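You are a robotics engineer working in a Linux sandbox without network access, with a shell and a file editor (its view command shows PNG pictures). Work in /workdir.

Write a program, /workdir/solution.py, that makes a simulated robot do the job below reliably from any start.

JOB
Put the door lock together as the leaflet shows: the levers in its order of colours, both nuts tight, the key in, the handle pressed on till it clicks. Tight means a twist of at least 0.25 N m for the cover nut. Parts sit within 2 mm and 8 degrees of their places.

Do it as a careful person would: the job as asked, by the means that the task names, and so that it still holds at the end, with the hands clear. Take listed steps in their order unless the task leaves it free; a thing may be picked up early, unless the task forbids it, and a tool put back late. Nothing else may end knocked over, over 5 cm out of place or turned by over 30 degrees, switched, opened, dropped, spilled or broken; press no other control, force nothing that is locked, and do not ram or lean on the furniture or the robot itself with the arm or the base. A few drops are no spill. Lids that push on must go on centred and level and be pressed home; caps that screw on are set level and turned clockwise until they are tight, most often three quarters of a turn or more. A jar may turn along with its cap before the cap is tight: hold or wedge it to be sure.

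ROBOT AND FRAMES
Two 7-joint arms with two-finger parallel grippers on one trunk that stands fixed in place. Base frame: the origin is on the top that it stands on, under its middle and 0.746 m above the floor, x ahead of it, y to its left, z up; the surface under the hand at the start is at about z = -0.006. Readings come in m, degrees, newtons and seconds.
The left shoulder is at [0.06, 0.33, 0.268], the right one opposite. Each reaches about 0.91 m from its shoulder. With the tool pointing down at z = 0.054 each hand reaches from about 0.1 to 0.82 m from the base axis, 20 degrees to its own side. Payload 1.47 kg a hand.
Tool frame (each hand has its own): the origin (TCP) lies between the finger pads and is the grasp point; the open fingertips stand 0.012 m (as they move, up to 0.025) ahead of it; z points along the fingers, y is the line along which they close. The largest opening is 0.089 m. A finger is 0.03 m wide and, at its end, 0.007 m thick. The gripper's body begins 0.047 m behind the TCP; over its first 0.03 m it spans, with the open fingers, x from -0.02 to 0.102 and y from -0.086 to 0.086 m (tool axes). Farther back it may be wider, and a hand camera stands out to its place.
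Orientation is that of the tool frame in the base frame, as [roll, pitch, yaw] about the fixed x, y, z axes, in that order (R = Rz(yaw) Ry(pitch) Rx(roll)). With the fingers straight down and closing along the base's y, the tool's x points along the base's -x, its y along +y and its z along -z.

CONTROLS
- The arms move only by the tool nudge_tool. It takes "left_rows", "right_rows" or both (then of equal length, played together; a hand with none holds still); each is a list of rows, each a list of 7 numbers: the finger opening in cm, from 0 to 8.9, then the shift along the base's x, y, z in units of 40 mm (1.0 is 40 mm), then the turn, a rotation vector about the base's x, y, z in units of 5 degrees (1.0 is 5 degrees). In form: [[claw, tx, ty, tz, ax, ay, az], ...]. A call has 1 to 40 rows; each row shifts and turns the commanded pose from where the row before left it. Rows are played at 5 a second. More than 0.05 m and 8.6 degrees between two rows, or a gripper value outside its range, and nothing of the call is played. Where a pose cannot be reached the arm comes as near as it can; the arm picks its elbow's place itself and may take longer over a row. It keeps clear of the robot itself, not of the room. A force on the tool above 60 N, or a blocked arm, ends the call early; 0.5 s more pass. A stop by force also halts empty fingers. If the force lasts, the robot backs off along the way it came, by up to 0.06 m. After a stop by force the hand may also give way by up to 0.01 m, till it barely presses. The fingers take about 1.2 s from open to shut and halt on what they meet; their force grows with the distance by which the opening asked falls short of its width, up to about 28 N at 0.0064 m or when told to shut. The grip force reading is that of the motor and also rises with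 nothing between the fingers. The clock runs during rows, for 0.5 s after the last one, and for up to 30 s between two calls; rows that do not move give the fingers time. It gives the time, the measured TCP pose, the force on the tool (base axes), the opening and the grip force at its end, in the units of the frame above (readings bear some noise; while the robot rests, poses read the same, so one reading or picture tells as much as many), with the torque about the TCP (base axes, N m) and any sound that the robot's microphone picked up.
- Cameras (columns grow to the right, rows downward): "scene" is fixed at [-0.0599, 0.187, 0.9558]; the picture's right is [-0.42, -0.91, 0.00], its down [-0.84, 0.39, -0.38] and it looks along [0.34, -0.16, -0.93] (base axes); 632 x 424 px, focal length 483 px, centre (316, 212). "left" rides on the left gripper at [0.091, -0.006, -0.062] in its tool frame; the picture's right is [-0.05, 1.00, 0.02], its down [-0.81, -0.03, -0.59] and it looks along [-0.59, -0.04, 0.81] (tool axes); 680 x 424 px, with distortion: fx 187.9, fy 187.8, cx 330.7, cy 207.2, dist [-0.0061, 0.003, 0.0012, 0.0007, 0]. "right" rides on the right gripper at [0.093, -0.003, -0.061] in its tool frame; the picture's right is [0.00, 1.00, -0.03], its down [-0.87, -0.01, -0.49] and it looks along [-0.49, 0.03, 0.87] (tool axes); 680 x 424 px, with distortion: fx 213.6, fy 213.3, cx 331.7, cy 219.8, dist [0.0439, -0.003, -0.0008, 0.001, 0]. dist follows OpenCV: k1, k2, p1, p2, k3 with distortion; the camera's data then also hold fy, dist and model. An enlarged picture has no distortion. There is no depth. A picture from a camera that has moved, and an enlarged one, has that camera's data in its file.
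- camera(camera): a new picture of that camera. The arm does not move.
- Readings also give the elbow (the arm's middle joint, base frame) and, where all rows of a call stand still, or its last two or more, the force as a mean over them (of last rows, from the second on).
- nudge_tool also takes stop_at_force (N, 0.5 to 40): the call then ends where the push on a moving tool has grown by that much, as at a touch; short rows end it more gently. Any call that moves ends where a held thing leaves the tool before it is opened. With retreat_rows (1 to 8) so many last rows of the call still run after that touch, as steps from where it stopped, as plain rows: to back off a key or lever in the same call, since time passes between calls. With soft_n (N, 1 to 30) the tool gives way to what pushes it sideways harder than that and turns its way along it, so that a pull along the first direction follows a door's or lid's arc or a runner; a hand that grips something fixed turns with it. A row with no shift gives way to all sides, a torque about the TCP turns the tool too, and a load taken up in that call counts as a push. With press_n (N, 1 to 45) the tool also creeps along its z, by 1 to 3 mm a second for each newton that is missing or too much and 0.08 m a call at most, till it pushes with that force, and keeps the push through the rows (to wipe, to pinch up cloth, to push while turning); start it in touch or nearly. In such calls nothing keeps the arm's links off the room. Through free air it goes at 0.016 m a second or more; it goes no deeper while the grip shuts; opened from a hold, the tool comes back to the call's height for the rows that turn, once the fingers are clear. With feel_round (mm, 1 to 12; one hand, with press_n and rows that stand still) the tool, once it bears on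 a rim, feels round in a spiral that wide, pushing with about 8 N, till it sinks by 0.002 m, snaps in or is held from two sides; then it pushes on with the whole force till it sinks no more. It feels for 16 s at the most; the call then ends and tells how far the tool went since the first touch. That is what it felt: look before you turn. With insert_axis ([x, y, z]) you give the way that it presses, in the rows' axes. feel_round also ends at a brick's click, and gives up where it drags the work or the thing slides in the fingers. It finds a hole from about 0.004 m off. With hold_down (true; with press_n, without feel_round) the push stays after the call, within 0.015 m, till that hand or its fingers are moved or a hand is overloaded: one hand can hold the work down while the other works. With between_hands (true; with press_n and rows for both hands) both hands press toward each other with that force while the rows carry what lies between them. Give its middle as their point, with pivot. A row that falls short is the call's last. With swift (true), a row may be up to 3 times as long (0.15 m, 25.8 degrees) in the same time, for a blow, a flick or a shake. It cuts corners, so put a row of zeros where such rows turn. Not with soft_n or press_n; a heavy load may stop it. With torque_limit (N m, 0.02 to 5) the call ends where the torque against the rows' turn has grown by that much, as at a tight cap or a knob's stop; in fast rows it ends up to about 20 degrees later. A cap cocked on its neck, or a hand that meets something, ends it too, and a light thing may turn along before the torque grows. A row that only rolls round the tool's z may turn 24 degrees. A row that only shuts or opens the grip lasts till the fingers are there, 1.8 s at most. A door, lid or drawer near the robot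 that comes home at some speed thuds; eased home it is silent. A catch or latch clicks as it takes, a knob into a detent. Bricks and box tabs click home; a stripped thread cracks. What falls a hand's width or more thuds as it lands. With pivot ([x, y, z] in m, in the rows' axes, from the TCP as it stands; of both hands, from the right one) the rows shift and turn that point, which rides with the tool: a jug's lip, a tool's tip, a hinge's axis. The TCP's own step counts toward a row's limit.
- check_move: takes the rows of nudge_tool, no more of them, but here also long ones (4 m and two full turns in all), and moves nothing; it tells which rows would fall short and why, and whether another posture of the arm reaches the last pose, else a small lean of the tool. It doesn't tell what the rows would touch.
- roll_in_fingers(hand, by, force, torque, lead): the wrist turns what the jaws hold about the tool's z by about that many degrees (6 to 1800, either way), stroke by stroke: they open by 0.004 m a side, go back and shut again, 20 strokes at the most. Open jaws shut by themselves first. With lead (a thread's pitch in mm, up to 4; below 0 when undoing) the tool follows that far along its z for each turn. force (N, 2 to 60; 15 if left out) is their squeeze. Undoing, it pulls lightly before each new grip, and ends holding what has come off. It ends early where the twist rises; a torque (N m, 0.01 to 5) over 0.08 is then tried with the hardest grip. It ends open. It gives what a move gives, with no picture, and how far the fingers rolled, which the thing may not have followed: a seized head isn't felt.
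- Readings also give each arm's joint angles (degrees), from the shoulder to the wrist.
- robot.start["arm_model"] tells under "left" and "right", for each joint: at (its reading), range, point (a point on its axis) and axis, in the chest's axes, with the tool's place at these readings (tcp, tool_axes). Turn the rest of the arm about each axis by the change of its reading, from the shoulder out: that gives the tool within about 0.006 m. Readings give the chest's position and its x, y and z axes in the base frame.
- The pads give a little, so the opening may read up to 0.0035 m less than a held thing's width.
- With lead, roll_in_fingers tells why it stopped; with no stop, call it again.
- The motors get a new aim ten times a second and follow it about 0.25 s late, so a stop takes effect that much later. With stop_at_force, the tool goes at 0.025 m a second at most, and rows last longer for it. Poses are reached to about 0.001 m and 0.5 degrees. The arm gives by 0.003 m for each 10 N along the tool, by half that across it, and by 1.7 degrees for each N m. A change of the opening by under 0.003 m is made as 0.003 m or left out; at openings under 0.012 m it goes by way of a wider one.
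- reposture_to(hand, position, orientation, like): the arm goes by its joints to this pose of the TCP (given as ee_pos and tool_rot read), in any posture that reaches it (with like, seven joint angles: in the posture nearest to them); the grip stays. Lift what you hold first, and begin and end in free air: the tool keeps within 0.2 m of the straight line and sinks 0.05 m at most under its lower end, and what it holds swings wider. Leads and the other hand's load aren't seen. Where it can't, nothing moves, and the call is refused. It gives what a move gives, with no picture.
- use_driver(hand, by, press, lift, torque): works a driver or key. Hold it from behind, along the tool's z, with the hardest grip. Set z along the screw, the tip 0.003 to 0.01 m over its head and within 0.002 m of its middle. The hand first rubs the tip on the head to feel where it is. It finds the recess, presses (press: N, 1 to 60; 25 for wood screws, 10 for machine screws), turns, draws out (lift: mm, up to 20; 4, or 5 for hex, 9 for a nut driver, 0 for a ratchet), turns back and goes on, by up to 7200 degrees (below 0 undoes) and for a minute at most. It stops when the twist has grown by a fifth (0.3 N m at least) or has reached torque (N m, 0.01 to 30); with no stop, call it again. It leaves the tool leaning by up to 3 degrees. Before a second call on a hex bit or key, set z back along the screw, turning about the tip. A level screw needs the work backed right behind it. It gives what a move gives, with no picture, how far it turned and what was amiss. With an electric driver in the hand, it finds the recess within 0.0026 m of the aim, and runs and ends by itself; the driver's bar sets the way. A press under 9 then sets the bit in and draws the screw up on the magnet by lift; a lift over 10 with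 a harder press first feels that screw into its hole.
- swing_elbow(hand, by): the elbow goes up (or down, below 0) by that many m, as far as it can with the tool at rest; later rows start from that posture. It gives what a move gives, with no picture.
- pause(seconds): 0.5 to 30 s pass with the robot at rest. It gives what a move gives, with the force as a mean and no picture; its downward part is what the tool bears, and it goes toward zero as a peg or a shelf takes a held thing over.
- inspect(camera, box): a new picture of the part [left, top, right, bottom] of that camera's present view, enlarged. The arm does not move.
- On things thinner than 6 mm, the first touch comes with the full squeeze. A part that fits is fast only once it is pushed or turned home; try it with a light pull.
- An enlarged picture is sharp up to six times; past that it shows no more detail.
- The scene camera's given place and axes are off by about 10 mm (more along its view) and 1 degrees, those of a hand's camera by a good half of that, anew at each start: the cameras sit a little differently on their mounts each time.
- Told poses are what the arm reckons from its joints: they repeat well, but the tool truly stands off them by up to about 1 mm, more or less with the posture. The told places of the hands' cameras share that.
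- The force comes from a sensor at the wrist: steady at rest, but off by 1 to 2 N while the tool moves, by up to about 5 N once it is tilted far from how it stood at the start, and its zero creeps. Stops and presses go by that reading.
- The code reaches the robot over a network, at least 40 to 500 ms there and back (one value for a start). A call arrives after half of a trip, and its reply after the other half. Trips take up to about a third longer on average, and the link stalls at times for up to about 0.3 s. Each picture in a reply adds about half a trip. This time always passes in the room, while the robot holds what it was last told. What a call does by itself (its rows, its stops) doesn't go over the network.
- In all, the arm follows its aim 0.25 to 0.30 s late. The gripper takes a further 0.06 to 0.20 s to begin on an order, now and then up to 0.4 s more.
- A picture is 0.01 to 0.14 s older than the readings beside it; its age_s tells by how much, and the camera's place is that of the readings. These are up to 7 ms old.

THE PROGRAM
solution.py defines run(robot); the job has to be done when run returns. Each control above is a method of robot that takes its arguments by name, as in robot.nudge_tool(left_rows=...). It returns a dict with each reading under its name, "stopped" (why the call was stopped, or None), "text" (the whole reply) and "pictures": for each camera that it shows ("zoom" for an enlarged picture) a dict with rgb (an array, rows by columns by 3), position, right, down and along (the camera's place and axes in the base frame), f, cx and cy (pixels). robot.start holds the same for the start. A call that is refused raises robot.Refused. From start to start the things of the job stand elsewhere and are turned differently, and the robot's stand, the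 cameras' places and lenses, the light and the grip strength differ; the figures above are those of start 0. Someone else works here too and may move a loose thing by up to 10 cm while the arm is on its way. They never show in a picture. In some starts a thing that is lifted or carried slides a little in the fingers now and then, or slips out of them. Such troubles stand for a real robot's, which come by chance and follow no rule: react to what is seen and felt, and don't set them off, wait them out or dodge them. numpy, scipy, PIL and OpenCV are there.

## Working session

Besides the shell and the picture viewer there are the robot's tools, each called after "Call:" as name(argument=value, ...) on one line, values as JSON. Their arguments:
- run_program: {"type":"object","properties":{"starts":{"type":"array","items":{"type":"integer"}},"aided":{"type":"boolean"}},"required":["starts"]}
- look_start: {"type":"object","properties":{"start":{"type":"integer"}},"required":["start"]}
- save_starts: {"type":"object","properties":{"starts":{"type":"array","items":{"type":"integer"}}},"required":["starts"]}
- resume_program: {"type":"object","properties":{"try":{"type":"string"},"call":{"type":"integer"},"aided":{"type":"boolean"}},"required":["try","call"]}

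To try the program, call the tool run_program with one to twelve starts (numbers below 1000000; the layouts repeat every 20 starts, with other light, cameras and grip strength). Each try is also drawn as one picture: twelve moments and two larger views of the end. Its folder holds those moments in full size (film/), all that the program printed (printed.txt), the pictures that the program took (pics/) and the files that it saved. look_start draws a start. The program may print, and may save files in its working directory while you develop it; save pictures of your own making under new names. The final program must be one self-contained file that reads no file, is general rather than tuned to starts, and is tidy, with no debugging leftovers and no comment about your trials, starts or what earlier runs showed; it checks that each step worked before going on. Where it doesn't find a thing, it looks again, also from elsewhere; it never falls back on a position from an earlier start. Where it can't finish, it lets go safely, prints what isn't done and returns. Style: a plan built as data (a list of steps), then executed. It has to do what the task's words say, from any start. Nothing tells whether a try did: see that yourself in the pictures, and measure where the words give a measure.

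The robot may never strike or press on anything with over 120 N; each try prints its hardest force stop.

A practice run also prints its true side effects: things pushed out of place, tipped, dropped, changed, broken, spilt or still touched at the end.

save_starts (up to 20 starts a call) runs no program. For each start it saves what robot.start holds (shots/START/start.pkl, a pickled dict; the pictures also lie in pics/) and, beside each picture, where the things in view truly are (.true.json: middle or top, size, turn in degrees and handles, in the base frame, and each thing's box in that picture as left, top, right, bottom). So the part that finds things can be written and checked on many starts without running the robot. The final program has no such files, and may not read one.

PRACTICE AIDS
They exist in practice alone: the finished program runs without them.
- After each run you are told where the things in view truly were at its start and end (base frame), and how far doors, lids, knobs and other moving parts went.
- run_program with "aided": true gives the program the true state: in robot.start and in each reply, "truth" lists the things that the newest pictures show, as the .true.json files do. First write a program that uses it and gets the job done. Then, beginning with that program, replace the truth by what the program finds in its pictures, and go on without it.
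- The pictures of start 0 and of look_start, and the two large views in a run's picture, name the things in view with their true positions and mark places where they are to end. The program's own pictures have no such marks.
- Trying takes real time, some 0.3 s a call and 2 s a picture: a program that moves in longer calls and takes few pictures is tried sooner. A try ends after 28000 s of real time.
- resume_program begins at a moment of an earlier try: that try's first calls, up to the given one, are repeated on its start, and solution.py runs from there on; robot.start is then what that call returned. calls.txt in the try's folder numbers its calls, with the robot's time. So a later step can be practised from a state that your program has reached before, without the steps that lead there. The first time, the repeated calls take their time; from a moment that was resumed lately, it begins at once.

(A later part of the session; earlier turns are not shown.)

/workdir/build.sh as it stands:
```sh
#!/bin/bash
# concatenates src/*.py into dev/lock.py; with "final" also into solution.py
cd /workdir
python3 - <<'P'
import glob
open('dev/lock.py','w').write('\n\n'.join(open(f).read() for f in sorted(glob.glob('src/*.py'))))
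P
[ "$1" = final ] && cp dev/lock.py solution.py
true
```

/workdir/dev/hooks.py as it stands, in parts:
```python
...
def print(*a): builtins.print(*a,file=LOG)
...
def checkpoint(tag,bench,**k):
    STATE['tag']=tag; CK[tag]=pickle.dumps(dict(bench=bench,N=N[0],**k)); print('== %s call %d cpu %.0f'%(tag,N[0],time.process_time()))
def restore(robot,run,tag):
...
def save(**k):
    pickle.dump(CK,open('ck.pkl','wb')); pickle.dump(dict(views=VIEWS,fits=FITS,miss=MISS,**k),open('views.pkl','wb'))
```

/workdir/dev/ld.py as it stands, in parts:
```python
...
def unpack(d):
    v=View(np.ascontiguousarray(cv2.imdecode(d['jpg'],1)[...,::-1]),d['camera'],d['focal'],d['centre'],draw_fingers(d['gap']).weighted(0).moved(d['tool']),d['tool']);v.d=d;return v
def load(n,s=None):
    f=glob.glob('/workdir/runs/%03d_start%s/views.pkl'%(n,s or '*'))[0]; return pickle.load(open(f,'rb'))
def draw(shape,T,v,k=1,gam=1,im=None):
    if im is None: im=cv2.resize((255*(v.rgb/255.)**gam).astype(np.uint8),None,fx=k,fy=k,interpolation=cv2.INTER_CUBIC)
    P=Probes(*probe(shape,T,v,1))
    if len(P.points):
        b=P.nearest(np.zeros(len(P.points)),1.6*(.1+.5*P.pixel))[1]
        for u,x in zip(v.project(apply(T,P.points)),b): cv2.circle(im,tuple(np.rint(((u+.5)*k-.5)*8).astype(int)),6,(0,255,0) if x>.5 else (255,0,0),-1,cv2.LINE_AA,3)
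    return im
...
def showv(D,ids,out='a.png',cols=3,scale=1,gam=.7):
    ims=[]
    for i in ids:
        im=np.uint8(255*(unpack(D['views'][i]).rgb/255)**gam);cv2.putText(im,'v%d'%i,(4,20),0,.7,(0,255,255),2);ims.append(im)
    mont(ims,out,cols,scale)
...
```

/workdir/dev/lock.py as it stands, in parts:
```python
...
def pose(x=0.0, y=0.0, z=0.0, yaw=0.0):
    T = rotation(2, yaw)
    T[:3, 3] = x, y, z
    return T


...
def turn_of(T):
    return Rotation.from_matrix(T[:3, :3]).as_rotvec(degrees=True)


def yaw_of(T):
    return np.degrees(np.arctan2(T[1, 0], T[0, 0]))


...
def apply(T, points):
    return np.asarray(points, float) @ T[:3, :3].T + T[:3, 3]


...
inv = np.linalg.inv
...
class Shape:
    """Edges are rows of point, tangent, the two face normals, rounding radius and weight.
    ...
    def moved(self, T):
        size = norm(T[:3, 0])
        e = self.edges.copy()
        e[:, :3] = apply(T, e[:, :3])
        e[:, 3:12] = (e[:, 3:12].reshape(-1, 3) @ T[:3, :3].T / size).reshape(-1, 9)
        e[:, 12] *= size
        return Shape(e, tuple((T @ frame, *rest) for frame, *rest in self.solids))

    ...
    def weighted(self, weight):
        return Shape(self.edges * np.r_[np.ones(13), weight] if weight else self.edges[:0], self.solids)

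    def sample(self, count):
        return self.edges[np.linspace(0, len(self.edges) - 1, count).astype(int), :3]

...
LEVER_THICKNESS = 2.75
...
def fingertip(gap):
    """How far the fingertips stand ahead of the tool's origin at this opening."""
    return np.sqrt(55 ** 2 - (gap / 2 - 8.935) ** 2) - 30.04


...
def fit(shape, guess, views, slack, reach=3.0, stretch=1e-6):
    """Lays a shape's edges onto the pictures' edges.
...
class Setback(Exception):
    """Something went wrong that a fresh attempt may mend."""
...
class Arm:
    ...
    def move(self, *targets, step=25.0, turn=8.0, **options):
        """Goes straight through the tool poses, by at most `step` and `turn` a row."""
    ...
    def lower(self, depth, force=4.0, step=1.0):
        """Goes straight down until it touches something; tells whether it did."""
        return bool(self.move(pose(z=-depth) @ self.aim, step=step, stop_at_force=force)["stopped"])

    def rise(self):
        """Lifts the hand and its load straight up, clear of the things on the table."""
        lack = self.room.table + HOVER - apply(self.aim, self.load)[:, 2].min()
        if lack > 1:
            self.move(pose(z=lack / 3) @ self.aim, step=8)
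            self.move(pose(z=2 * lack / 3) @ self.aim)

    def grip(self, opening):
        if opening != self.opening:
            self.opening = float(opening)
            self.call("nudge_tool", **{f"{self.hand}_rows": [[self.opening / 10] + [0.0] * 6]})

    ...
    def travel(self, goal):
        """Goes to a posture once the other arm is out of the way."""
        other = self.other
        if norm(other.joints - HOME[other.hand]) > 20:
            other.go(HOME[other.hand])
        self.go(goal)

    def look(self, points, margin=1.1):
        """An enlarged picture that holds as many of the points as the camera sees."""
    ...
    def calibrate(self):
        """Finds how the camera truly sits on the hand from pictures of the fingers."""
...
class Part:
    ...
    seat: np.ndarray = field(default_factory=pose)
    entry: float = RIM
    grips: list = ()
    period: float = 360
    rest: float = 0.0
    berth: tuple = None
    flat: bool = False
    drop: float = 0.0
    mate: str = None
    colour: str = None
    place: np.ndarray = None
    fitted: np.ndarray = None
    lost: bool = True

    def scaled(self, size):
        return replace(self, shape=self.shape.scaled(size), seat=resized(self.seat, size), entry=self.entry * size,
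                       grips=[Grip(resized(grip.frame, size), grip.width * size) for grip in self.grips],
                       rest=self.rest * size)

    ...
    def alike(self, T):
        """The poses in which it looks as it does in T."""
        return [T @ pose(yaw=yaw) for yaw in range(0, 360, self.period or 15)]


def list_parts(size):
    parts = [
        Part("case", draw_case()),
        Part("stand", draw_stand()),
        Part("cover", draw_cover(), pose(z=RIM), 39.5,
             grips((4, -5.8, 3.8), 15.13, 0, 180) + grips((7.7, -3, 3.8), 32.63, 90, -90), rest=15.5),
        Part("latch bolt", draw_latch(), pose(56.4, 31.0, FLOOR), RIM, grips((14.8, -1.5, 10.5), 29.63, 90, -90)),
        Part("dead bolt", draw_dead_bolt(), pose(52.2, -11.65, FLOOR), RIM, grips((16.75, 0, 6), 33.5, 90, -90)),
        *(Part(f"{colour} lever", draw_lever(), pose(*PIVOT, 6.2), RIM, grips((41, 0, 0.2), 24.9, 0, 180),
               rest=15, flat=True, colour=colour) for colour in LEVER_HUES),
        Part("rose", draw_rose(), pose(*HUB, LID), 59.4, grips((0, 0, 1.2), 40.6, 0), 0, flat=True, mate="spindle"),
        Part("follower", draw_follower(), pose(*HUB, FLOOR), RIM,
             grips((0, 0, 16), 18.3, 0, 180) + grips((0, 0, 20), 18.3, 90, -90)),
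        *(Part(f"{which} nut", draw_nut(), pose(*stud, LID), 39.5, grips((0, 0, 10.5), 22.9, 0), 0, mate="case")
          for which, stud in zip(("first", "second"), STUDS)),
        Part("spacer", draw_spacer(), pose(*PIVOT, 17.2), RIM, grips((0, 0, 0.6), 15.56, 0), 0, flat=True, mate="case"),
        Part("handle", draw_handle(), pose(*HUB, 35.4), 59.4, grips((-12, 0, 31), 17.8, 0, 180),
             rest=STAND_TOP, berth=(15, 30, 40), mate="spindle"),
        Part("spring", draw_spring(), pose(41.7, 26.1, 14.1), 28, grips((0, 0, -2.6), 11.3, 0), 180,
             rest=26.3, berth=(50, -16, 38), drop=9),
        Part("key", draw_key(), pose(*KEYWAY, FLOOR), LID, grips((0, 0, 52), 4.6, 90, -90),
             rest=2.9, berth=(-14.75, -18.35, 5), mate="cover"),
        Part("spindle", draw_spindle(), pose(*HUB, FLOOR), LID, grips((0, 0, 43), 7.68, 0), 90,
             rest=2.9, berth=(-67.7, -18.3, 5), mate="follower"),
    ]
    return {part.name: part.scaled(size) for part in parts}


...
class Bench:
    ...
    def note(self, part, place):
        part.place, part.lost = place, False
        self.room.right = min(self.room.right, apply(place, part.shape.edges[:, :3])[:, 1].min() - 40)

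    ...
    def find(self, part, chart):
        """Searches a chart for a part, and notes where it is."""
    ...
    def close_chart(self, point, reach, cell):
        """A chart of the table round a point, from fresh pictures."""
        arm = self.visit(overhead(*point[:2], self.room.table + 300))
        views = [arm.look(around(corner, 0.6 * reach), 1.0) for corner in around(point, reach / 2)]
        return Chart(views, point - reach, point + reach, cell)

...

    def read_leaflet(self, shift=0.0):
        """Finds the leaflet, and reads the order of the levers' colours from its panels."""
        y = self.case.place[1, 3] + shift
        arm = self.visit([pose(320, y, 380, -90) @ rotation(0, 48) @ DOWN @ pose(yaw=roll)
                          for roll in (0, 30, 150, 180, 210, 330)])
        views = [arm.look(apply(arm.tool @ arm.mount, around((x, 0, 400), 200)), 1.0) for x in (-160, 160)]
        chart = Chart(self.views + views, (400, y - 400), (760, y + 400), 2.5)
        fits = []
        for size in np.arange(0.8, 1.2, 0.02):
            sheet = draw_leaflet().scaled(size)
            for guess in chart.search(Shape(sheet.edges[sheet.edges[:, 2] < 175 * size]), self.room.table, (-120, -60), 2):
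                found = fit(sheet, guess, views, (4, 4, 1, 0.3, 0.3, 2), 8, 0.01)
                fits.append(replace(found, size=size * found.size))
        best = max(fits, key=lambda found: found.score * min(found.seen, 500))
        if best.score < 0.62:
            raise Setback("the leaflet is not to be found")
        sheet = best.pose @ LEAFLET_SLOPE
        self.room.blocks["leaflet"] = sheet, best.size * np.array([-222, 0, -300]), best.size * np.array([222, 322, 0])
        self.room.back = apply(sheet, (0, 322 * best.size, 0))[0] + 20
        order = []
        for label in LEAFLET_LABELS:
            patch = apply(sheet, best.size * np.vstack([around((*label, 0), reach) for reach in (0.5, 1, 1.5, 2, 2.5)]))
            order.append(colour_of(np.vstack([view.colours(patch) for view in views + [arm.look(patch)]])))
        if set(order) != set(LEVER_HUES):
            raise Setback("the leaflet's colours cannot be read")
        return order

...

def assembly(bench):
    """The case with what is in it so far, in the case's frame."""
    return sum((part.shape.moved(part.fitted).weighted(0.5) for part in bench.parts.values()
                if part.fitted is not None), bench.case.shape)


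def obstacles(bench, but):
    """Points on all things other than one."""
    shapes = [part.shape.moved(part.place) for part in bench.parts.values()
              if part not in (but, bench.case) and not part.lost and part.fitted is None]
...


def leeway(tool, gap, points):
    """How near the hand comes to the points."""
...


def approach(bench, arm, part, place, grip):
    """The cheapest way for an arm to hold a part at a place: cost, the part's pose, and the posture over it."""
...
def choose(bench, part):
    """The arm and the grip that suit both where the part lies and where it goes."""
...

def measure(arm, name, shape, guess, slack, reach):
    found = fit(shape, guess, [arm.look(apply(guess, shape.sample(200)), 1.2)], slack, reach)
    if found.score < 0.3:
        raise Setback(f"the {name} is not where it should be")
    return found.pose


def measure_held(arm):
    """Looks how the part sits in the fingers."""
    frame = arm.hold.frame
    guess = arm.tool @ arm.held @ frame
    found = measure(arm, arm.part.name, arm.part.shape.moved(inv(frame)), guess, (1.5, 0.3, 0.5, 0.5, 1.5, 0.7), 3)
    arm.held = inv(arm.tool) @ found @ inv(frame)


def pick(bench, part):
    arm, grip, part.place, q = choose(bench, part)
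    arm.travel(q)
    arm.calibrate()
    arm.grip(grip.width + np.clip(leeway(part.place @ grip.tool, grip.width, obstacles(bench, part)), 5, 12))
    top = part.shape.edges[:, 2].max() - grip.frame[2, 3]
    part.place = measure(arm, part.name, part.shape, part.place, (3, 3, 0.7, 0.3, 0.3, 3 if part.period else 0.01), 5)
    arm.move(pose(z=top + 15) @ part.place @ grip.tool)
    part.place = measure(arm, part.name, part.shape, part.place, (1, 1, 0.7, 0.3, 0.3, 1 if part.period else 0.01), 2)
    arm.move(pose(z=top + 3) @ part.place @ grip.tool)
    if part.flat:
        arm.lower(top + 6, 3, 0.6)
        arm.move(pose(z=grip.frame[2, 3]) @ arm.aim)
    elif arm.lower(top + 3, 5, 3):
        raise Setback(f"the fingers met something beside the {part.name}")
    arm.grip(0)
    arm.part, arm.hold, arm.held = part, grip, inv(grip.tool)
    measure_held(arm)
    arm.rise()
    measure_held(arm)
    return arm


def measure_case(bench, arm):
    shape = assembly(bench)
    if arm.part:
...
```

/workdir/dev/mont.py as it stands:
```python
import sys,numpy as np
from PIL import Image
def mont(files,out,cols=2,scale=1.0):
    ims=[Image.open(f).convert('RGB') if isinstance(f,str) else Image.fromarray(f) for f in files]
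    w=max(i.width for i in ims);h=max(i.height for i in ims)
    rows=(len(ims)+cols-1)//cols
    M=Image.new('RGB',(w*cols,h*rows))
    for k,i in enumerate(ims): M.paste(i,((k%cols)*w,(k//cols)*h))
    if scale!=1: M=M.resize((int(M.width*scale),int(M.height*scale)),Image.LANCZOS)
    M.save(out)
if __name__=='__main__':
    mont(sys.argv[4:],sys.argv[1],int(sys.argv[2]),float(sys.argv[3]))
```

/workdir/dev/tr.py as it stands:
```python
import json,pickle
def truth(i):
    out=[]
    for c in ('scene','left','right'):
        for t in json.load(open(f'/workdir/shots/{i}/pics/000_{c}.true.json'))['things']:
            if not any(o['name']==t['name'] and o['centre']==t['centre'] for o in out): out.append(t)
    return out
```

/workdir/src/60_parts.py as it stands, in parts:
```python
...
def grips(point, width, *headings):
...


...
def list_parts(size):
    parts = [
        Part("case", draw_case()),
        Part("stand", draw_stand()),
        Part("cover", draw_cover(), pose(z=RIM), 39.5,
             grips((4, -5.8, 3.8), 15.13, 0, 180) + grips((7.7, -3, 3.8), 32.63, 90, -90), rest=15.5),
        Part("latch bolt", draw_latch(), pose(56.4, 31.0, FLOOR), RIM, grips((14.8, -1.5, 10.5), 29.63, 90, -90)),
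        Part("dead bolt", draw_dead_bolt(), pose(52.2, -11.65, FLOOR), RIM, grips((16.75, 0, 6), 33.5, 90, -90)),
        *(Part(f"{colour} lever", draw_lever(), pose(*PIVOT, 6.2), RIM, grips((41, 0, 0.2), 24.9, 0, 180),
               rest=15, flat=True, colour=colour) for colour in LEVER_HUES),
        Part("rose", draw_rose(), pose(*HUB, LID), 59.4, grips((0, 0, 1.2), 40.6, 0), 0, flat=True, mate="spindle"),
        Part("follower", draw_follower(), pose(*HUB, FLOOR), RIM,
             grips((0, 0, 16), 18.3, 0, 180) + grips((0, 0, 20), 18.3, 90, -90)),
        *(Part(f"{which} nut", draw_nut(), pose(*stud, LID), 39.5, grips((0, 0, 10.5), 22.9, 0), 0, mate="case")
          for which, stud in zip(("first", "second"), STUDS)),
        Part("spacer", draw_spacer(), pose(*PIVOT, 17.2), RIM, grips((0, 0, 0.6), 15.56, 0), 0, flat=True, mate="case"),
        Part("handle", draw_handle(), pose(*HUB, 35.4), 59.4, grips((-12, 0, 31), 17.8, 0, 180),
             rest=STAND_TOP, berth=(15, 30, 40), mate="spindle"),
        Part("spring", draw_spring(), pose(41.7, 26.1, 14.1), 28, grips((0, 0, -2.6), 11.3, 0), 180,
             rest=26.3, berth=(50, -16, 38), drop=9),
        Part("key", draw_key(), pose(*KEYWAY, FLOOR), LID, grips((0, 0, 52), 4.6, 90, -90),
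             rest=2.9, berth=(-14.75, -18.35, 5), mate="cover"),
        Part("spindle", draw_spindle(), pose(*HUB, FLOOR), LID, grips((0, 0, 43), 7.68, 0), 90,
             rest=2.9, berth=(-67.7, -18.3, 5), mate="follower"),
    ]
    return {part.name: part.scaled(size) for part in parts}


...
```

View /workdir/start0/pics/000_left.png

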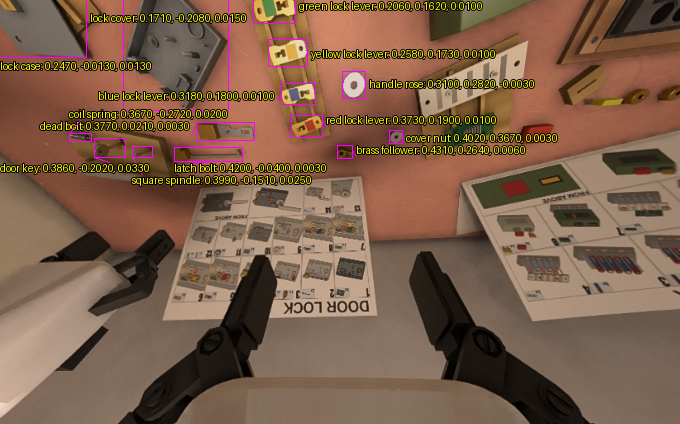

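```bash
cd /workdir && ls runs/012_start31 runs/012_start31/film; cat runs/012_start31/log.txt | cut -c1-220
```

```text
runs/012_start31:
calls.txt
ck.pkl
film
film.png
log.txt
pics
printed.txt
solution.py
views.pkl

runs/012_start31/film:
00_0s.png
01_15s.png
02_27s.png
03_34s.png
04_46s.png
05_60s.png
06_89s.png
07_101s.png
08_112s.png
09_119s.png
10_135s.png
11_144s.png
   #3 t4 l repos [296.6 351.2 593.7] g88.8 F [ 0.6 -0.3  0.3] [  4. -20.   0.  70.   0. 130.  -0.] cl140  
   #4 t9 r repos [331.7 215.8 301.4] g88.8 F [ 0.1 -0.1  0. ] [ 55.   4.   6. 113.  25.  32. -44.] cl140  
   #11 t15 r repos [274.1 171.6 406.6] g88.8 F [-0.1  0.1  0.3] [ 54. -11.   7. 113.  26.  47. -44.] cl91  
   #12 t18 r repos [ 219.8 -331.6  577.9] g88.8 F [ 0.   0.1 -0.3] [-38. -34.  19.  80.  -0. 135.   2.] cl140  
   #13 t20 l repos [318.3  53.7 300.9] g88.8 F [-0.1 -0.4  0.6] [-52. -37.  16. 147. -25.  50.  61.] cl140  
   #20 t27 l repos [ 313.4 -158.1  304.9] g88.8 F [0.3 0.  0.1] [-68.  -6.  10. 122. -32.  37.  48.] cl128  
   cand  0.69(330,-297,-67) 0.26(280,390,96) 0.25(333,-299,112) 0.24(278,417,-81) 0.22(268,442,-90)
   #25 t34 l repos [ 331.1 -281.3  199.4] g88.8 F [ 0.  -0.2  0.1] [-67.  44.   1.  58.  -1.  78.  24.] cl67  
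   #26 t36 l nudge [ 330.4 -282.1  199.8] g88.8 F [ 0.2 -0.5  0.1]  
      fit0 v16 gauge: 0.72 seen 1358 [-3.12  0.65  0.82] [-0.12 -0.21 -0.01] 
   #28 t38 l nudge [ 331.  -282.6  159.6] g88.8 F [0.  0.  0.1]  
      fit1 v17 gauge: 0.70 seen 1317 [-0.13  0.24  0.81] [ 0.09 -0.03 -0.02] 
   #30 t40 l nudge [ 330.7 -282.4  119.8] g88.8 F [ 0.4 -0.4  0.6]  
      fit2 v18 gauge: 0.69 seen 1309 [-0.47 -0.27  0.77] [-0.05 -0.03  0.02] 
   #32 t42 l nudge [ 330.7 -282.6   79.3] g88.8 F [ 0.2 -0.2  0.4]  
      fit3 v19 gauge: 0.69 seen 1317 [-0.1   0.07  0.73] [ 0.03 -0.02 -0.  ] 
   #34 t44 l nudge [ 330.3 -282.5   93.5] g88.8 F [ 0.4 -0.4  0.5]  
   #35 t45 l nudge [ 330.9 -282.8  118.7] g88.8 F [ 0.1 -0.5  0. ]  
   #36 t46 l repos [ 312.2 -241.4  269.6] g88.8 F [0.4 0.2 0.9] [-66.  31.  -1.  68.   1.  81.  23.] cl18  
   #37 t49 l repos [296.5 351.  593.9] g88.8 F [ 0.  -0.2  0.6] [  4. -20.   0.  70.  -0. 130.  -0.] cl135  
   #38 t52 r repos [ 324.1 -491.   296.5] g88.8 F [ 0.  -0.1 -0.2] [-26. -41.  15. 147. -27.  70.  88.] cl34  
   #43 t56 r repos [ 219.5 -331.3  578.4] g88.8 F [-0.1 -0.2 -0.2] [-38. -35.  19.  80.  -0. 135.   1.] cl135  
   #44 t60 l repos [ 403.6 -263.9  331.1] g88.8 F [ 0.1 -0.4  0.4] [-60.  26.  -1.  73.   6.  60.  88.] cl51  
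   cand stand 0.66(504,-495,-79) 0.43(502,-486,-79) 0.40(500,-495,-79) 0.39(515,-493,100) 0.38(488,-498,-79)
   cand cover 0.92(378,-527,106) 0.50(378,-527,-73) 0.38(409,149,179) 0.36(409,149,0) 0.34(419,155,0)
   cand latch bolt 0.74(450,-304,-87) 0.42(588,-204,92) 0.39(590,-273,92) 0.38(591,-299,92) 0.35(590,-258,92)
   cand dead bolt 0.76(538,-280,-72) 0.30(570,-487,101) 0.28(525,-241,107) 0.27(570,-479,106) 0.25(570,-518,-82)
   cand red lever 0.88(325,-163,126) 0.86(421,-116,124) 0.83(366,-137,120) 0.79(457,-54,-86) 0.36(457,154,178)
   cand yellow lever 0.86(421,-116,124) 0.83(366,-137,120) 0.79(457,-54,-86) 0.36(457,154,178) 0.34(237,208,-137)
   cand green lever 0.86(421,-116,124) 0.79(457,-54,-86) 0.36(457,154,178) 0.34(237,208,-137) 0.33(620,-193,-177)
   cand blue lever 0.86(421,-116,124) 0.36(457,154,178) 0.34(237,208,-137) 0.33(620,-193,-177) 0.32(230,201,-137)
   cand rose 0.59(371,-22,0) 0.26(434,-85,0) 0.23(454,201,0) 0.21(415,179,0) 0.21(486,-6,0)
   cand follower 0.71(477,-6,-72) 0.48(477,-6,111) 0.48(477,-6,18) 0.45(477,-6,-168) 0.36(421,208,92)
   cand first nut 0.79(542,-10,0) 0.71(258,-19,0) 0.38(625,-167,0) 0.32(295,31,0) 0.30(633,-474,0)
   cand second nut 0.71(258,-19,0) 0.38(625,-167,0) 0.32(295,31,0) 0.30(633,-474,0) 0.29(604,-261,0)
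   cand spacer 0.87(294,31,0) 0.49(616,-533,0) 0.42(627,-188,0) 0.32(376,213,0) 0.28(629,-238,0)
   #51 t89 l repos [297.1 351.6 595.1] g88.8 F [ 0.2 -0.2  0.3] [  4. -20.   1.  70.  -0. 130.  -0.] cl135  
   #52 t93 r repos [ 526.  -462.4  196.8] g88.8 F [ 0.   0.  -0.1] [  8.  19. -12. 100. -26.  82. 128.] cl84  
   cand handle 0.72(554,-566,-72) 0.58(553,-563,-72) 0.51(556,-571,-72) 0.50(552,-562,-79) 0.48(548,-548,-72)
   cand spring 0.52(483,-565,-62) 0.50(486,-568,-57) 0.42(481,-561,-61) 0.41(490,-573,-55) 0.36(492,-577,-55)
   cand key 0.67(483,-484,-80) 0.41(488,-484,-81) 0.28(485,-479,-81) 0.27(487,-488,-81) 0.12(405,-603,-51)
   cand spindle 0.53(475,-434,-89) 0.27(481,-433,-80) 0.21(477,-438,-80) 0.15(477,-429,-102) 0.11(404,-603,-102)
PRINT ['red', 'yellow', 'green', 'blue'] 0.9746670225512254 0.286389528777363
== latch bolt call 56 cpu 36
   #57 t101 r repos [ 449.5 -319.2  140.3] g88.8 F [ 0.2 -0.1 -0.2] [  4.  -8.  -3. 141.  -1.  47.   0.] cl114  
   #58 t103 r nudge [ 449.8 -319.2  140.3] g41.1 F [ 0.1 -0.2 -0.2]  
      fit4 v34 latch bolt: 0.83 seen 229 [-0.58 -0.36  0.15] [ 0.02  0.05 -0.35] 
   #60 t105 r nudge [ 449.2 -318.9   58.3] g40.8 F [ 0.1 -0.2  0. ]  
      fit5 v35 latch bolt: 0.79 seen 235 [ 0.39  0.13 -0.56] [ 0.06 -0.3   0.04] 
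   #62 t106 r nudge [ 449.4 -319.    45.9] g41.1 F [-0.2  0.1  0.1]  
   #63 t108 r nudge [ 449.5 -318.9   35.1] g40.8 F [-0.1 -0.1  0. ] {'stop_at_force': 5} 
   #64 t110 r nudge [ 449.5 -318.9   35.3] g29.1 F [ 0.  -0.2 -0.1]  
      fit6 v36 latch bolt: 0.78 seen 233 [-0.35  0.1   0.07] [-0.11 -0.52  0.08] 
   #66 t112 r nudge [ 449.1 -319.1   69.5] g29.1 F [-0.1 -0.2 -1.6]  
   #67 t114 r nudge [ 448.8 -319.1  135.3] g29.1 F [ 0.  -0.1 -1.5]  
      fit7 v37 latch bolt: 0.78 seen 233 [ 0.56  0.14 -0.06] [-0.11 -0.03  0.1 ] 
   #69 t116 r repos [ 382.8 -348.9  140.4] g29.1 F [ 0.   0.  -1.4] [  1. -21.  -4. 153.  -2.  48. -24.] cl135  
      fit8 v38 case: 0.76 seen 1175 [-1.31  0.02 -0.5 ] [ 0.12  0.08 -0.38] 
      fit9 v39 latch bolt: 0.78 seen 233 [ 0.08  0.17 -0.05] [-0.08  0.05  0.09] 
   #72 t119 r nudge [ 381.7 -348.3   83.5] g29.1 F [-0.2 -0.3 -1.6]  
      fit10 v40 case: 0.73 seen 1048 [ 0.48 -0.22 -0.19] [0.06 0.05 0.02] 
      fit11 v41 latch bolt: 0.77 seen 213 [-0.01 -0.14  0.16] [ 0.19  0.02 -0.04] 
   #75 t121 r nudge [ 381.7 -348.7   61. ] g29.1 F [ 0.   0.  -1.4]  
   #76 t123 r nudge [ 382.2 -348.7   59.9] g29.1 F [ 0.  -0.2 -1.3] {'stop_at_force': 4.0} stopped in row 5 (right hand) TOUCH
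PRINT depth [-0.   -0.01 22.95]
   #77 t125 r nudge [ 382.3 -348.7   59.8] g33.6 F [-0.1 -0.2 -0.1]  
   #78 t127 r nudge [ 381.6 -348.7  106.1] g33.6 F [-0.2 -0.1 -0.1]  
      fit12 v42 case: 0.73 seen 1387 [-0.1  -0.68  0.03] [ 0.05  0.06 -0.67] 
      fit13 v43 latch bolt: 0.58 seen 166 [-1.95  0.01 -0.02] [ 0.   -0.07 -0.07] 
PRINT latch bolt [-1.95  0.01 -0.02] [ 0.   -0.07 -0.07]
   #81 t129 r nudge [ 382.4 -348.7  112.5] g33.6 F [-0.2  0.   0. ]  
   #82 t130 r nudge [ 381.7 -348.6  125.6] g33.6 F [ 0.   0.  -0.1]  
== follower call 82 cpu 37
   #83 t133 r repos [ 219.9 -331.6  578.2] g33.6 F [0.1 0.  0. ] [-38. -35.  20.  80.  -1. 135.   1.] cl135  
   #84 t135 l repos [214.2 345.7 632.3] g88.8 F [ 0.  -0.1  0.1] [  4. -23.   1.  60.   0. 143.   0.] cl135  
   #85 t139 l repos [478.   -5.5 145.6] g88.8 F [ 0.1 -0.2  0.2] [-33.  18.  -7. 109.   3.  54.  32.] cl61  
   #86 t141 l nudge [478.   -5.5 145.6] g29.7 F [ 0.  -0.1  0.2]  
      fit14 v44 follower: 0.86 seen 240 [-0.69  0.17 -0.06] [0.04 0.03 1.42] 
   #88 t143 l nudge [478.   -4.9  64.1] g29.7 F [0.1 0.  0.4]  
      fit15 v45 follower: 0.12 seen 233 [ 0.71  0.36 -0.29] [-0.02  0.02 -0.17] 
```

```bash
cd /workdir/dev && export OMP_NUM_THREADS=1 && python3 -c "
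from ld import *
D=load(12)
showv(D,[40,41,42,43,24,25],cols=2)
"; ls ../runs/003_start0/pics ../runs/002_start0/pics | head -60
```

```text
../runs/002_start0/pics:
000_left.json
000_left.png
000_right.json
000_right.png
000_scene.json
000_scene.png
001_zoom.json
001_zoom.png
003_scene.json
003_scene.png
004_zoom.json
004_zoom.png
005_zoom.json
005_zoom.png
006_zoom.json
006_zoom.png
007_zoom.json
007_zoom.png
008_zoom.json
008_zoom.png
009_zoom.json
009_zoom.png
010_zoom.json
010_zoom.png
011_zoom.json
011_zoom.png
012_zoom.json
012_zoom.png

../runs/003_start0/pics:
000_left.json
000_left.png
000_right.json
000_right.png
000_scene.json
000_scene.png
003_right.json
003_right.png
007_right.json
007_right.png
008_zoom.json
008_zoom.png
009_zoom.json
009_zoom.png
010_zoom.json
010_zoom.png
011_zoom.json
011_zoom.png
012_zoom.json
012_zoom.png
013_zoom.json
013_zoom.png
014_zoom.json
014_zoom.png
015_zoom.json
015_zoom.png
016_zoom.json
016_zoom.png
019_right.json
```

View /workdir/dev/a.png

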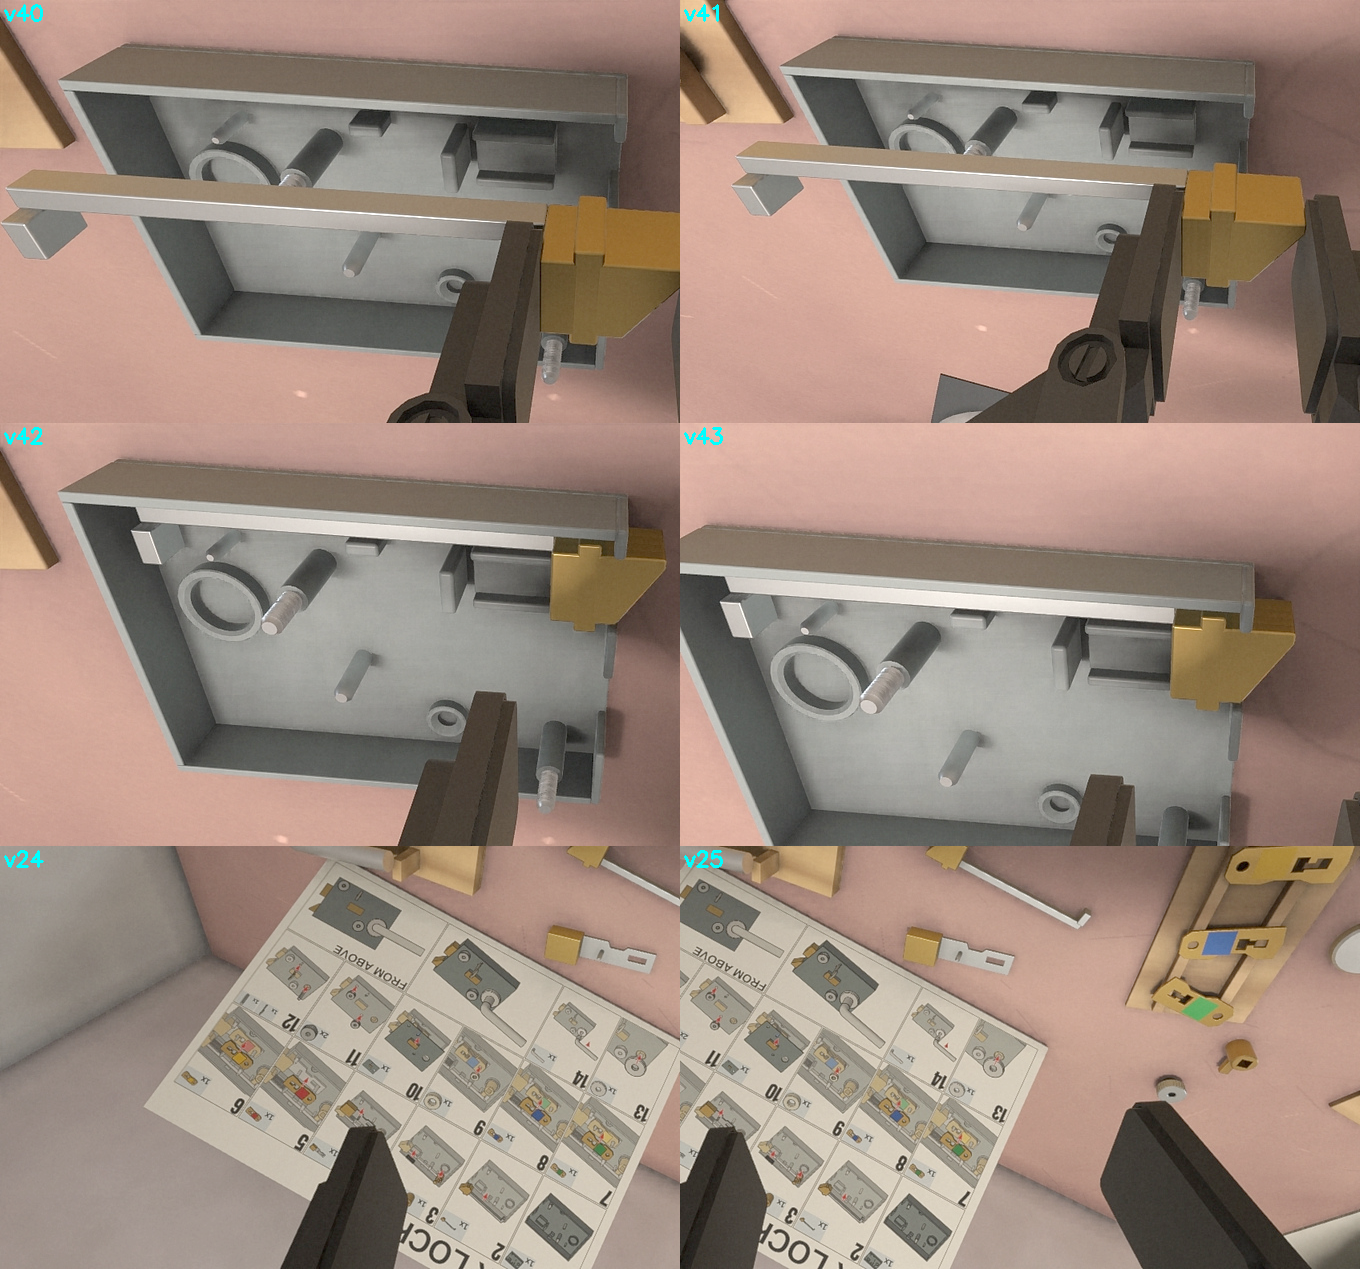

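```bash
cd /workdir/dev && export OMP_NUM_THREADS=1 && cat > t9.py <<'E'
from ld import *
D=load(12)
ims=[]
for i,box_ in ((10,(480,40,680,300)),(11,(440,40,640,300)),(12,(480,40,680,300))):
    F=D['fits'][i];v=unpack(D['views'][F['views'][-1]])
    im=draw(Shape(F['shape'].edges.astype(float),F['shape'].solids),F['fit'].pose,v,3,.7)
    if i==11:
        F2=D['fits'][10]; im=draw(Shape(F2['shape'].edges.astype(float),F2['shape'].solids),F2['fit'].pose,v,3,.7,im)
    ims.append(np.ascontiguousarray(im[box_[1]*3:box_[3]*3,box_[0]*3:box_[2]*3]))
mont(ims,'a.png',3,1)
print(inv(D['fits'][10]['fit'].pose)@D['fits'][11]['fit'].pose)
for i in (8,10,12): print(D['fits'][i]['fit'].pose[:3,3],turn_of(D['fits'][i]['fit'].pose))
for i in (8,10,12,9,11):
    F=D['fits'][i];v=unpack(D['views'][F['views'][-1]]);S=Shape(F['shape'].edges.astype(float),F['shape'].solids)
    f=fit(S,F['fit'].pose,[v],(3,3,3,3,3,3),1.5); d=inv(F['fit'].pose)@f.pose; print(i,F['name'],f.score,d[:3,3],turn_of(d))
E
python3 t9.py
```

```text
[[-0.   -1.    0.   68.86]
 [ 1.   -0.    0.   28.6 ]
 [-0.    0.    1.   59.41]
 [ 0.    0.    0.    1.  ]]
[ 329.66 -293.87   -0.21] [  0.16  -0.01 -68.2 ]
[ 329.63 -294.4    -0.4 ] [  0.24   0.   -68.18]
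[ 328.96 -294.57   -0.37] [  0.31   0.03 -68.85]
8 case 0.7625809783479051 [-0.02  0.04 -0.07] [ 0.2   0.18 -0.06]
10 case 0.7329282382580737 [-0.11 -0.18 -0.18] [ 0.05  0.13 -0.09]
12 case 0.7259440634152209 [0.06 0.13 0.11] [ 0.06  0.03 -0.02]
9 latch bolt 0.7734412528167621 [-0.05  0.05 -0.04] [-0.   -0.01 -0.01]
11 latch bolt 0.7748751136167851 [ 0.54 -0.14  0.67] [-0.23 -0.02  0.19]
```

View /workdir/dev/a.png

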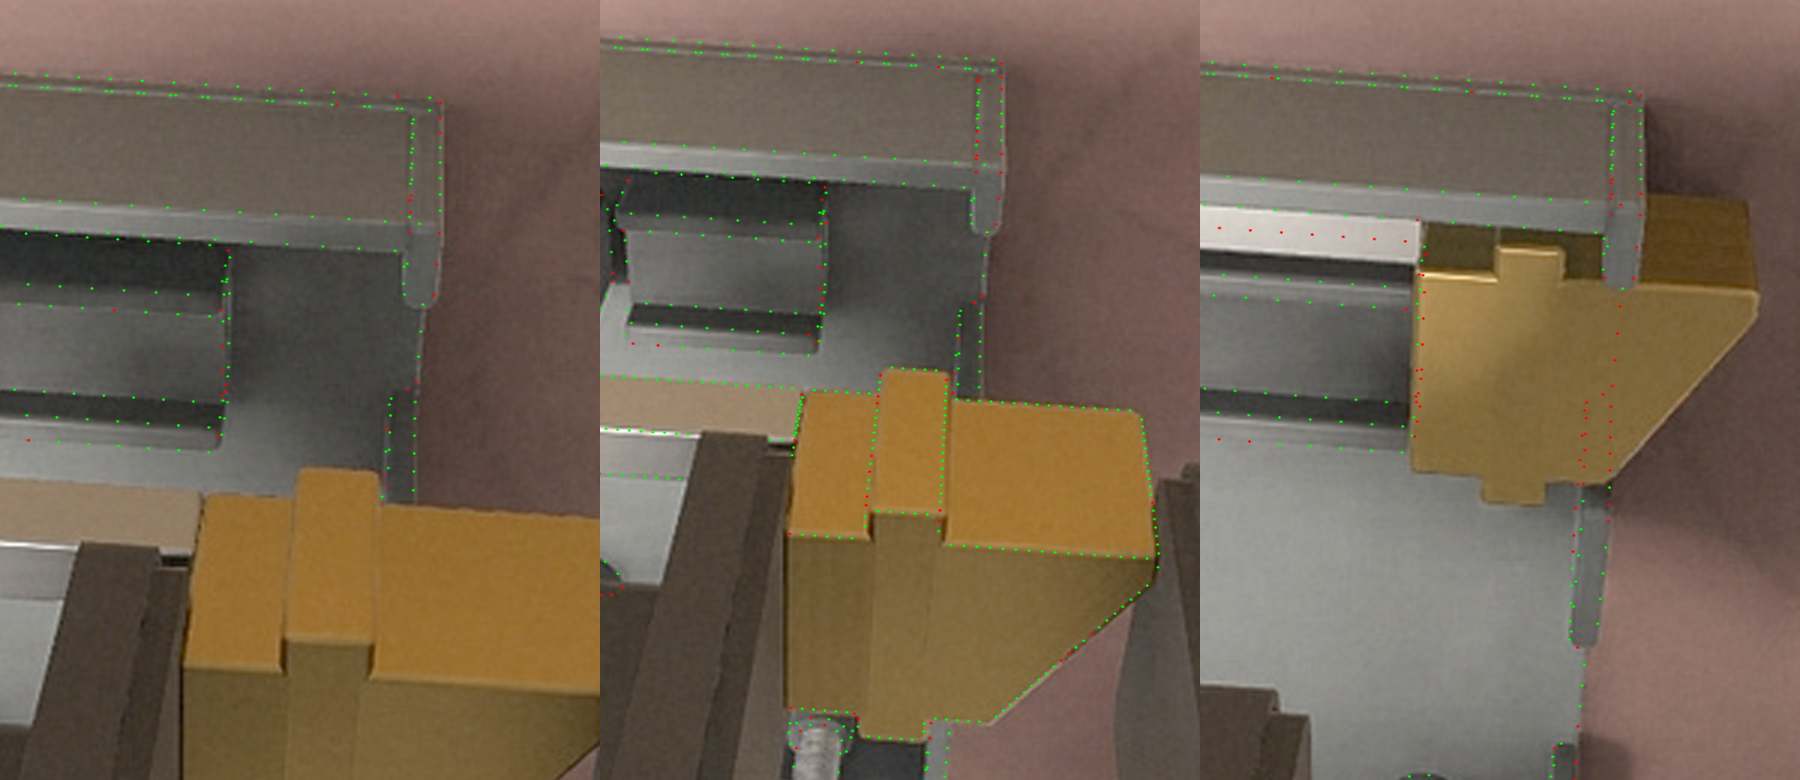

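```bash
cd /workdir && export OMP_NUM_THREADS=1 && python3 - <<'E'
s=open('src/70_steps.py').read()
i=s.index('def measure(arm')
s=s[:i]+'''def measure(arm, name, shape, guess, slack, reach):
    found = fit(shape, guess, [arm.look(apply(guess, shape.sample(200)), 1.2)], slack, reach)
    if found.score < 0.3:
        raise Setback(f"the {name} is not where it should be")
    return found.pose


def measure_loose(bench, arm, part, reach):
    """Looks where a part lies on the table; if it is not there, it counts as lost."""
    part.lost = True
    slack = reach / 2, reach / 2, 0.7, 0.3, 0.3, reach / 2 if part.period else 0.01
    bench.note(part, measure(arm, part.name, part.shape, part.place, slack, reach))


def measure_held(arm):
    """Looks how the part sits in the fingers."""
    frame = arm.hold.frame
    guess = arm.tool @ arm.held @ frame
    found = measure(arm, arm.part.name, arm.part.shape.moved(inv(frame)), guess, (1.5, 0.3, 0.5, 0.5, 1.5, 0.7), 3)
    arm.held = inv(arm.tool) @ found @ inv(frame)


def screens(bench, arm, but=None):
    """What may hide things in the case from an arm's camera, in the case's frame."""
    shape = assembly(bench, but)
    if arm.part:
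        shape += arm.part.shape.moved(inv(bench.case.place) @ arm.tool @ arm.held)
    return shape.weighted(0)


def measure_case(bench, arm):
    case, shape = bench.case, Shape(assembly(bench).edges, screens(bench, arm).solids)
    case.lost = True
    bench.note(case, measure(arm, case.name, shape, case.place, (2, 2, 1, 0.1, 0.1, 2), 4))


def measure_fitted(bench, arm, part, guess):
    """Looks how a part sits in the case."""
    frame = pose(*part.middle)
    shape = (part.shape + screens(bench, arm, part).moved(inv(guess))).moved(inv(frame))
    slack = 1.5, 1.5, 0.3, part.wobble, part.wobble, 3 if part.period else 0.01
    found = measure(arm, part.name, shape, bench.case.place @ guess @ frame, slack, 4)
    part.fitted = inv(bench.case.place) @ found @ inv(frame)


def pick(bench, part):
    if part.lost:
        bench.seek(part)
    arm, grip, part.place, q = choose(bench, part)
    arm.travel(q)
    arm.calibrate()
    arm.grip(grip.width + np.clip(leeway(part.place @ grip.tool, grip.width, obstacles(bench, part)), 5, 12))
    top = part.shape.edges[:, 2].max() - grip.frame[2, 3]
    for height, reach in ((15, 5), (3, 2)):
        measure_loose(bench, arm, part, reach)
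        arm.move(pose(z=top + height) @ part.place @ grip.tool)
    if part.flat:
        arm.lower(top + 6, 3, 0.6)
        print("touch", (inv(part.place) @ arm.tool @ pose(z=fingertip(grip.width)))[:3, 3])
        arm.move(part.place @ grip.tool)
    elif arm.lower(top + 3, 5, 3):
        raise Setback(f"the fingers met something beside the {part.name}")
    arm.grip(0)
    arm.part, arm.hold, arm.held = part, grip, inv(grip.tool)
    measure_held(arm)
    arm.rise()
    measure_held(arm)
    print("held", (grip.tool @ arm.held)[:3, 3], turn_of(grip.tool @ arm.held))
    return arm


def entrance(bench, arm, part, seat):
    """The pose in which a part starts on its way in, by the case and by the part that it goes onto."""
    measure_case(bench, arm)
    T = pose(z=part.entry - seat[2, 3]) @ seat
    if part.mate:
        mate = bench.parts[part.mate]
        measure_fitted(bench, arm, mate, mate.fitted)
        T = mate.fitted @ inv(mate.nearest_seat(mate.fitted)) @ T
    return bench.case.place @ pose(*T[:2, 3], part.entry, yaw_of(T))


def offer(bench, arm, part):
    """Brings the held part just over its entry; gives its seat in the case's frame."""
    _, place, q = approach(bench, arm, part, bench.case.place @ part.seat, arm.hold)
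    seat = inv(bench.case.place) @ place
    arm.travel(q)
    for height in (15, 3):
        measure_held(arm)
        arm.move(pose(z=height) @ entrance(bench, arm, part, seat) @ inv(arm.held))
    return seat


def lead_in(bench, arm, part, seat):
    def height():
        T = inv(bench.case.place @ seat) @ arm.tool @ arm.held
        print("depth", T[:3, 3], turn_of(T))
        return T[2, 3] - part.drop

    if arm.lower(height() + 1.5) and height() > 3:
        measure_held(arm)
        arm.move(arm.aim, press_n=5, feel_round=3)
        measure_held(arm)
        if height() > 2:
            raise Setback(f"the {part.name} does not go in")


def let_go(bench, arm, part, seat):
    arm.grip(arm.hold.width + 5)
    arm.part = None
    arm.rise()
    measure_case(bench, arm)
    measure_fitted(bench, arm, part, seat)
    print("FITTED", part.name, (inv(seat) @ part.fitted)[:3, 3], turn_of(inv(seat) @ part.fitted))


def set_in(bench, part):
    for _ in range(3):
        try:
            arm = pick(bench, part)
            break
        except Setback as setback:
            print(setback)
            for arm in bench.arms:
                arm.rise()
    seat = offer(bench, arm, part)
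    lead_in(bench, arm, part, seat)
    let_go(bench, arm, part, seat)
'''
s=s.replace('''def assembly(bench):''','def assembly(bench, but=None):').replace("if part.fitted is not None), bench.case.shape)","if part.fitted is not None and part is not but), bench.case.shape)")
open('src/70_steps.py','w').write(s)
s=open('src/60_parts.py').read()
s=s.replace(', mate="case"','').replace('    mate: str = None\n','    mate: str = None\n    wobble: float = 0.5\n').replace('mate="follower")','mate="follower", wobble=2)')
s=s.replace('''self.period or 15)]
''','''self.period or 15)]

    def nearest_seat(self, T):
        """Of the poses in which it is seated, the one that is turned most like T."""
        return min(self.alike(self.seat), key=lambda seat: abs(yaw_of(inv(seat) @ T)))
''')
open('src/60_parts.py','w').write(s)
s=open('src/65_bench.py').read()
s=s.replace('''    def read_leaflet(''','''    def seek(self, part):
        if not self.find(part, self.close_chart(apply(part.place, part.middle), 200, 1.0)):
            raise Setback(f"the {part.name} is not to be found")

    def read_leaflet(''')
open('src/65_bench.py','w').write(s)
E
./build.sh; cat > solution.py <<'E'
import sys; sys.path.insert(0,'/workdir/dev')
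import hooks
from lock import *
def run(robot):
    try:
        D=hooks.restore(robot,'012','latch bolt'); b=D['bench']; order=D['order']
        for k,c in enumerate(order): b.parts[c+' lever'].seat[2,3]+=k*LEVER_THICKNESS*b.size
        for n in ['latch bolt','follower','spring','dead bolt']+[c+' lever' for c in order]+['spacer','cover']:
            hooks.checkpoint(n,b,order=order)
            set_in(b,b.parts[n])
        hooks.checkpoint('first nut',b,order=order)
    finally: hooks.save(truth=robot.start.get('truth'))
E
sed -n 50,62p runs/012_start31/calls.txt | cut -c1-150
```

```text
50 67.8 s inspect
51 89.3 s reposture_to
52 92.8 s reposture_to
53 93.2 s inspect
54 93.8 s inspect
55 94.3 s inspect
56 94.8 s inspect
57 100.9 s reposture_to
58 102.9 s nudge_tool
59 103.2 s inspect
60 105.0 s nudge_tool
61 105.3 s inspect
62 106.5 s nudge_tool
```

```bash
cd /workdir && export OMP_NUM_THREADS=1 && python3 - <<'E'
s=open('src/60_parts.py').read()
s=s.replace('''pose(41.7, 26.1, 14.1), 28, grips((0, 0, -2.6), 11.3, 0), 180,
             rest=26.3, berth=(50, -16, 38), drop=9),''','''pose(41.7, 26.1, 14.1), 28, grips((0, 0, -2.6), 27.4, 90), 180,
             rest=26.3, berth=(50, -16, 38), drop=10, soft=True),''').replace('    mate: str = None\n','    mate: str = None\n    soft: bool = False\n')
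open('src/60_parts.py','w').write(s)
s=open('src/70_steps.py').read()
s=s.replace("    arm.grip(0)\n","    arm.grip(grip.width - 3 if part.soft else 0)\n").replace("found.score < 0.3:","found.score < 0.2:")
open('src/70_steps.py','w').write(s)
E
./build.sh
```

```text
(no output)
```

Call:
resume_program(try="012_start31", call=56, aided=true)

```text
start 31: the program crashed; ended at 161 s after 43 calls; force stops 0; side effects: none; picture: runs/013_start31/film.png
truly, at the start (base frame, m): lock case middle [0.33, -0.294, 0.019], turned -68.0 degrees; red lock lever middle [0.312, -0.144, 0.016], turned 126.0 degrees; yellow lock lever middle [0.354, -0.117, 0.016], turned 121.0 degrees; green lock lever middle [0.458, -0.074, 0.016], turned -87.0 degrees; blue lock lever middle [0.408, -0.097, 0.016], turned 124.0 degrees; latch bolt middle [0.448, -0.26, 0.009], turned -88.0 degrees; dead bolt middle [0.531, -0.261, 0.009], turned -72.0 degrees; brass follower middle [0.484, -0.002, 0.012], turned -71.0 degrees; nylon spacer middle [0.294, 0.033, 0.002], turned -82.0 degrees; handle rose middle [0.371, -0.021, 0.003], turned -114.0 degrees; lock cover middle [0.378, -0.527, 0.022], turned 106.0 degrees; square spindle middle [0.476, -0.432, 0.031], turned -174.0 degrees; door key middle [0.485, -0.484, 0.039], turned -79.0 degrees; coil spring middle [0.485, -0.564, 0.026], turned 120.0 degrees; cover nut middle [0.541, -0.009, 0.009], turned 118.0 degrees; cover nut middle [0.258, -0.017, 0.009], turned 62.0 degrees
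truly, at the end (base frame, m): lock case middle [0.329, -0.295, 0.019], turned -68.0 degrees; red lock lever middle [0.312, -0.144, 0.016], turned 126.0 degrees; yellow lock lever middle [0.354, -0.117, 0.016], turned 121.0 degrees; green lock lever middle [0.458, -0.074, 0.016], turned -87.0 degrees; blue lock lever middle [0.408, -0.097, 0.016], turned 124.0 degrees; latch bolt middle [0.362, -0.294, 0.012], turned -68.0 degrees; dead bolt middle [0.531, -0.261, 0.009], turned -72.0 degrees; brass follower middle [0.426, 0.067, 0.012], turned -70.0 degrees; nylon spacer middle [0.294, 0.033, 0.002], turned -82.0 degrees; handle rose middle [0.371, -0.021, 0.003], turned -114.0 degrees; lock cover middle [0.378, -0.527, 0.022], turned 106.0 degrees; square spindle middle [0.476, -0.432, 0.031], turned -174.0 degrees; door key middle [0.485, -0.484, 0.039], turned -79.0 degrees; coil spring middle [0.485, -0.564, 0.026], turned 120.0 degrees; cover nut middle [0.541, -0.009, 0.009], turned 118.0 degrees; cover nut middle [0.258, -0.017, 0.009], turned 62.0 degrees
Traceback (most recent call last):
  File "solution.py", line 10, in run
    set_in(b,b.parts[n])
    ~~~~~~^^^^^^^^^^^^^^
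  File "/workdir/dev/lock.py", line 1409, in set_in
    seat = offer(bench, arm, part)
  File "/workdir/dev/lock.py", line 1372, in offer
    measure_held(arm)
    ~~~~~~~~~~~~^^^^^
  File "/workdir/dev/lock.py", line 1302, in measure_held
    found = measure(arm, arm.part.name, arm.part.shape.moved(inv(frame)), guess, (1.5, 0.3, 0.5, 0.5, 1.5, 0.7), 3)
                         ^^^^^^^^^^^^^
AttributeError: 'NoneType' object has no attribute 'name'
```

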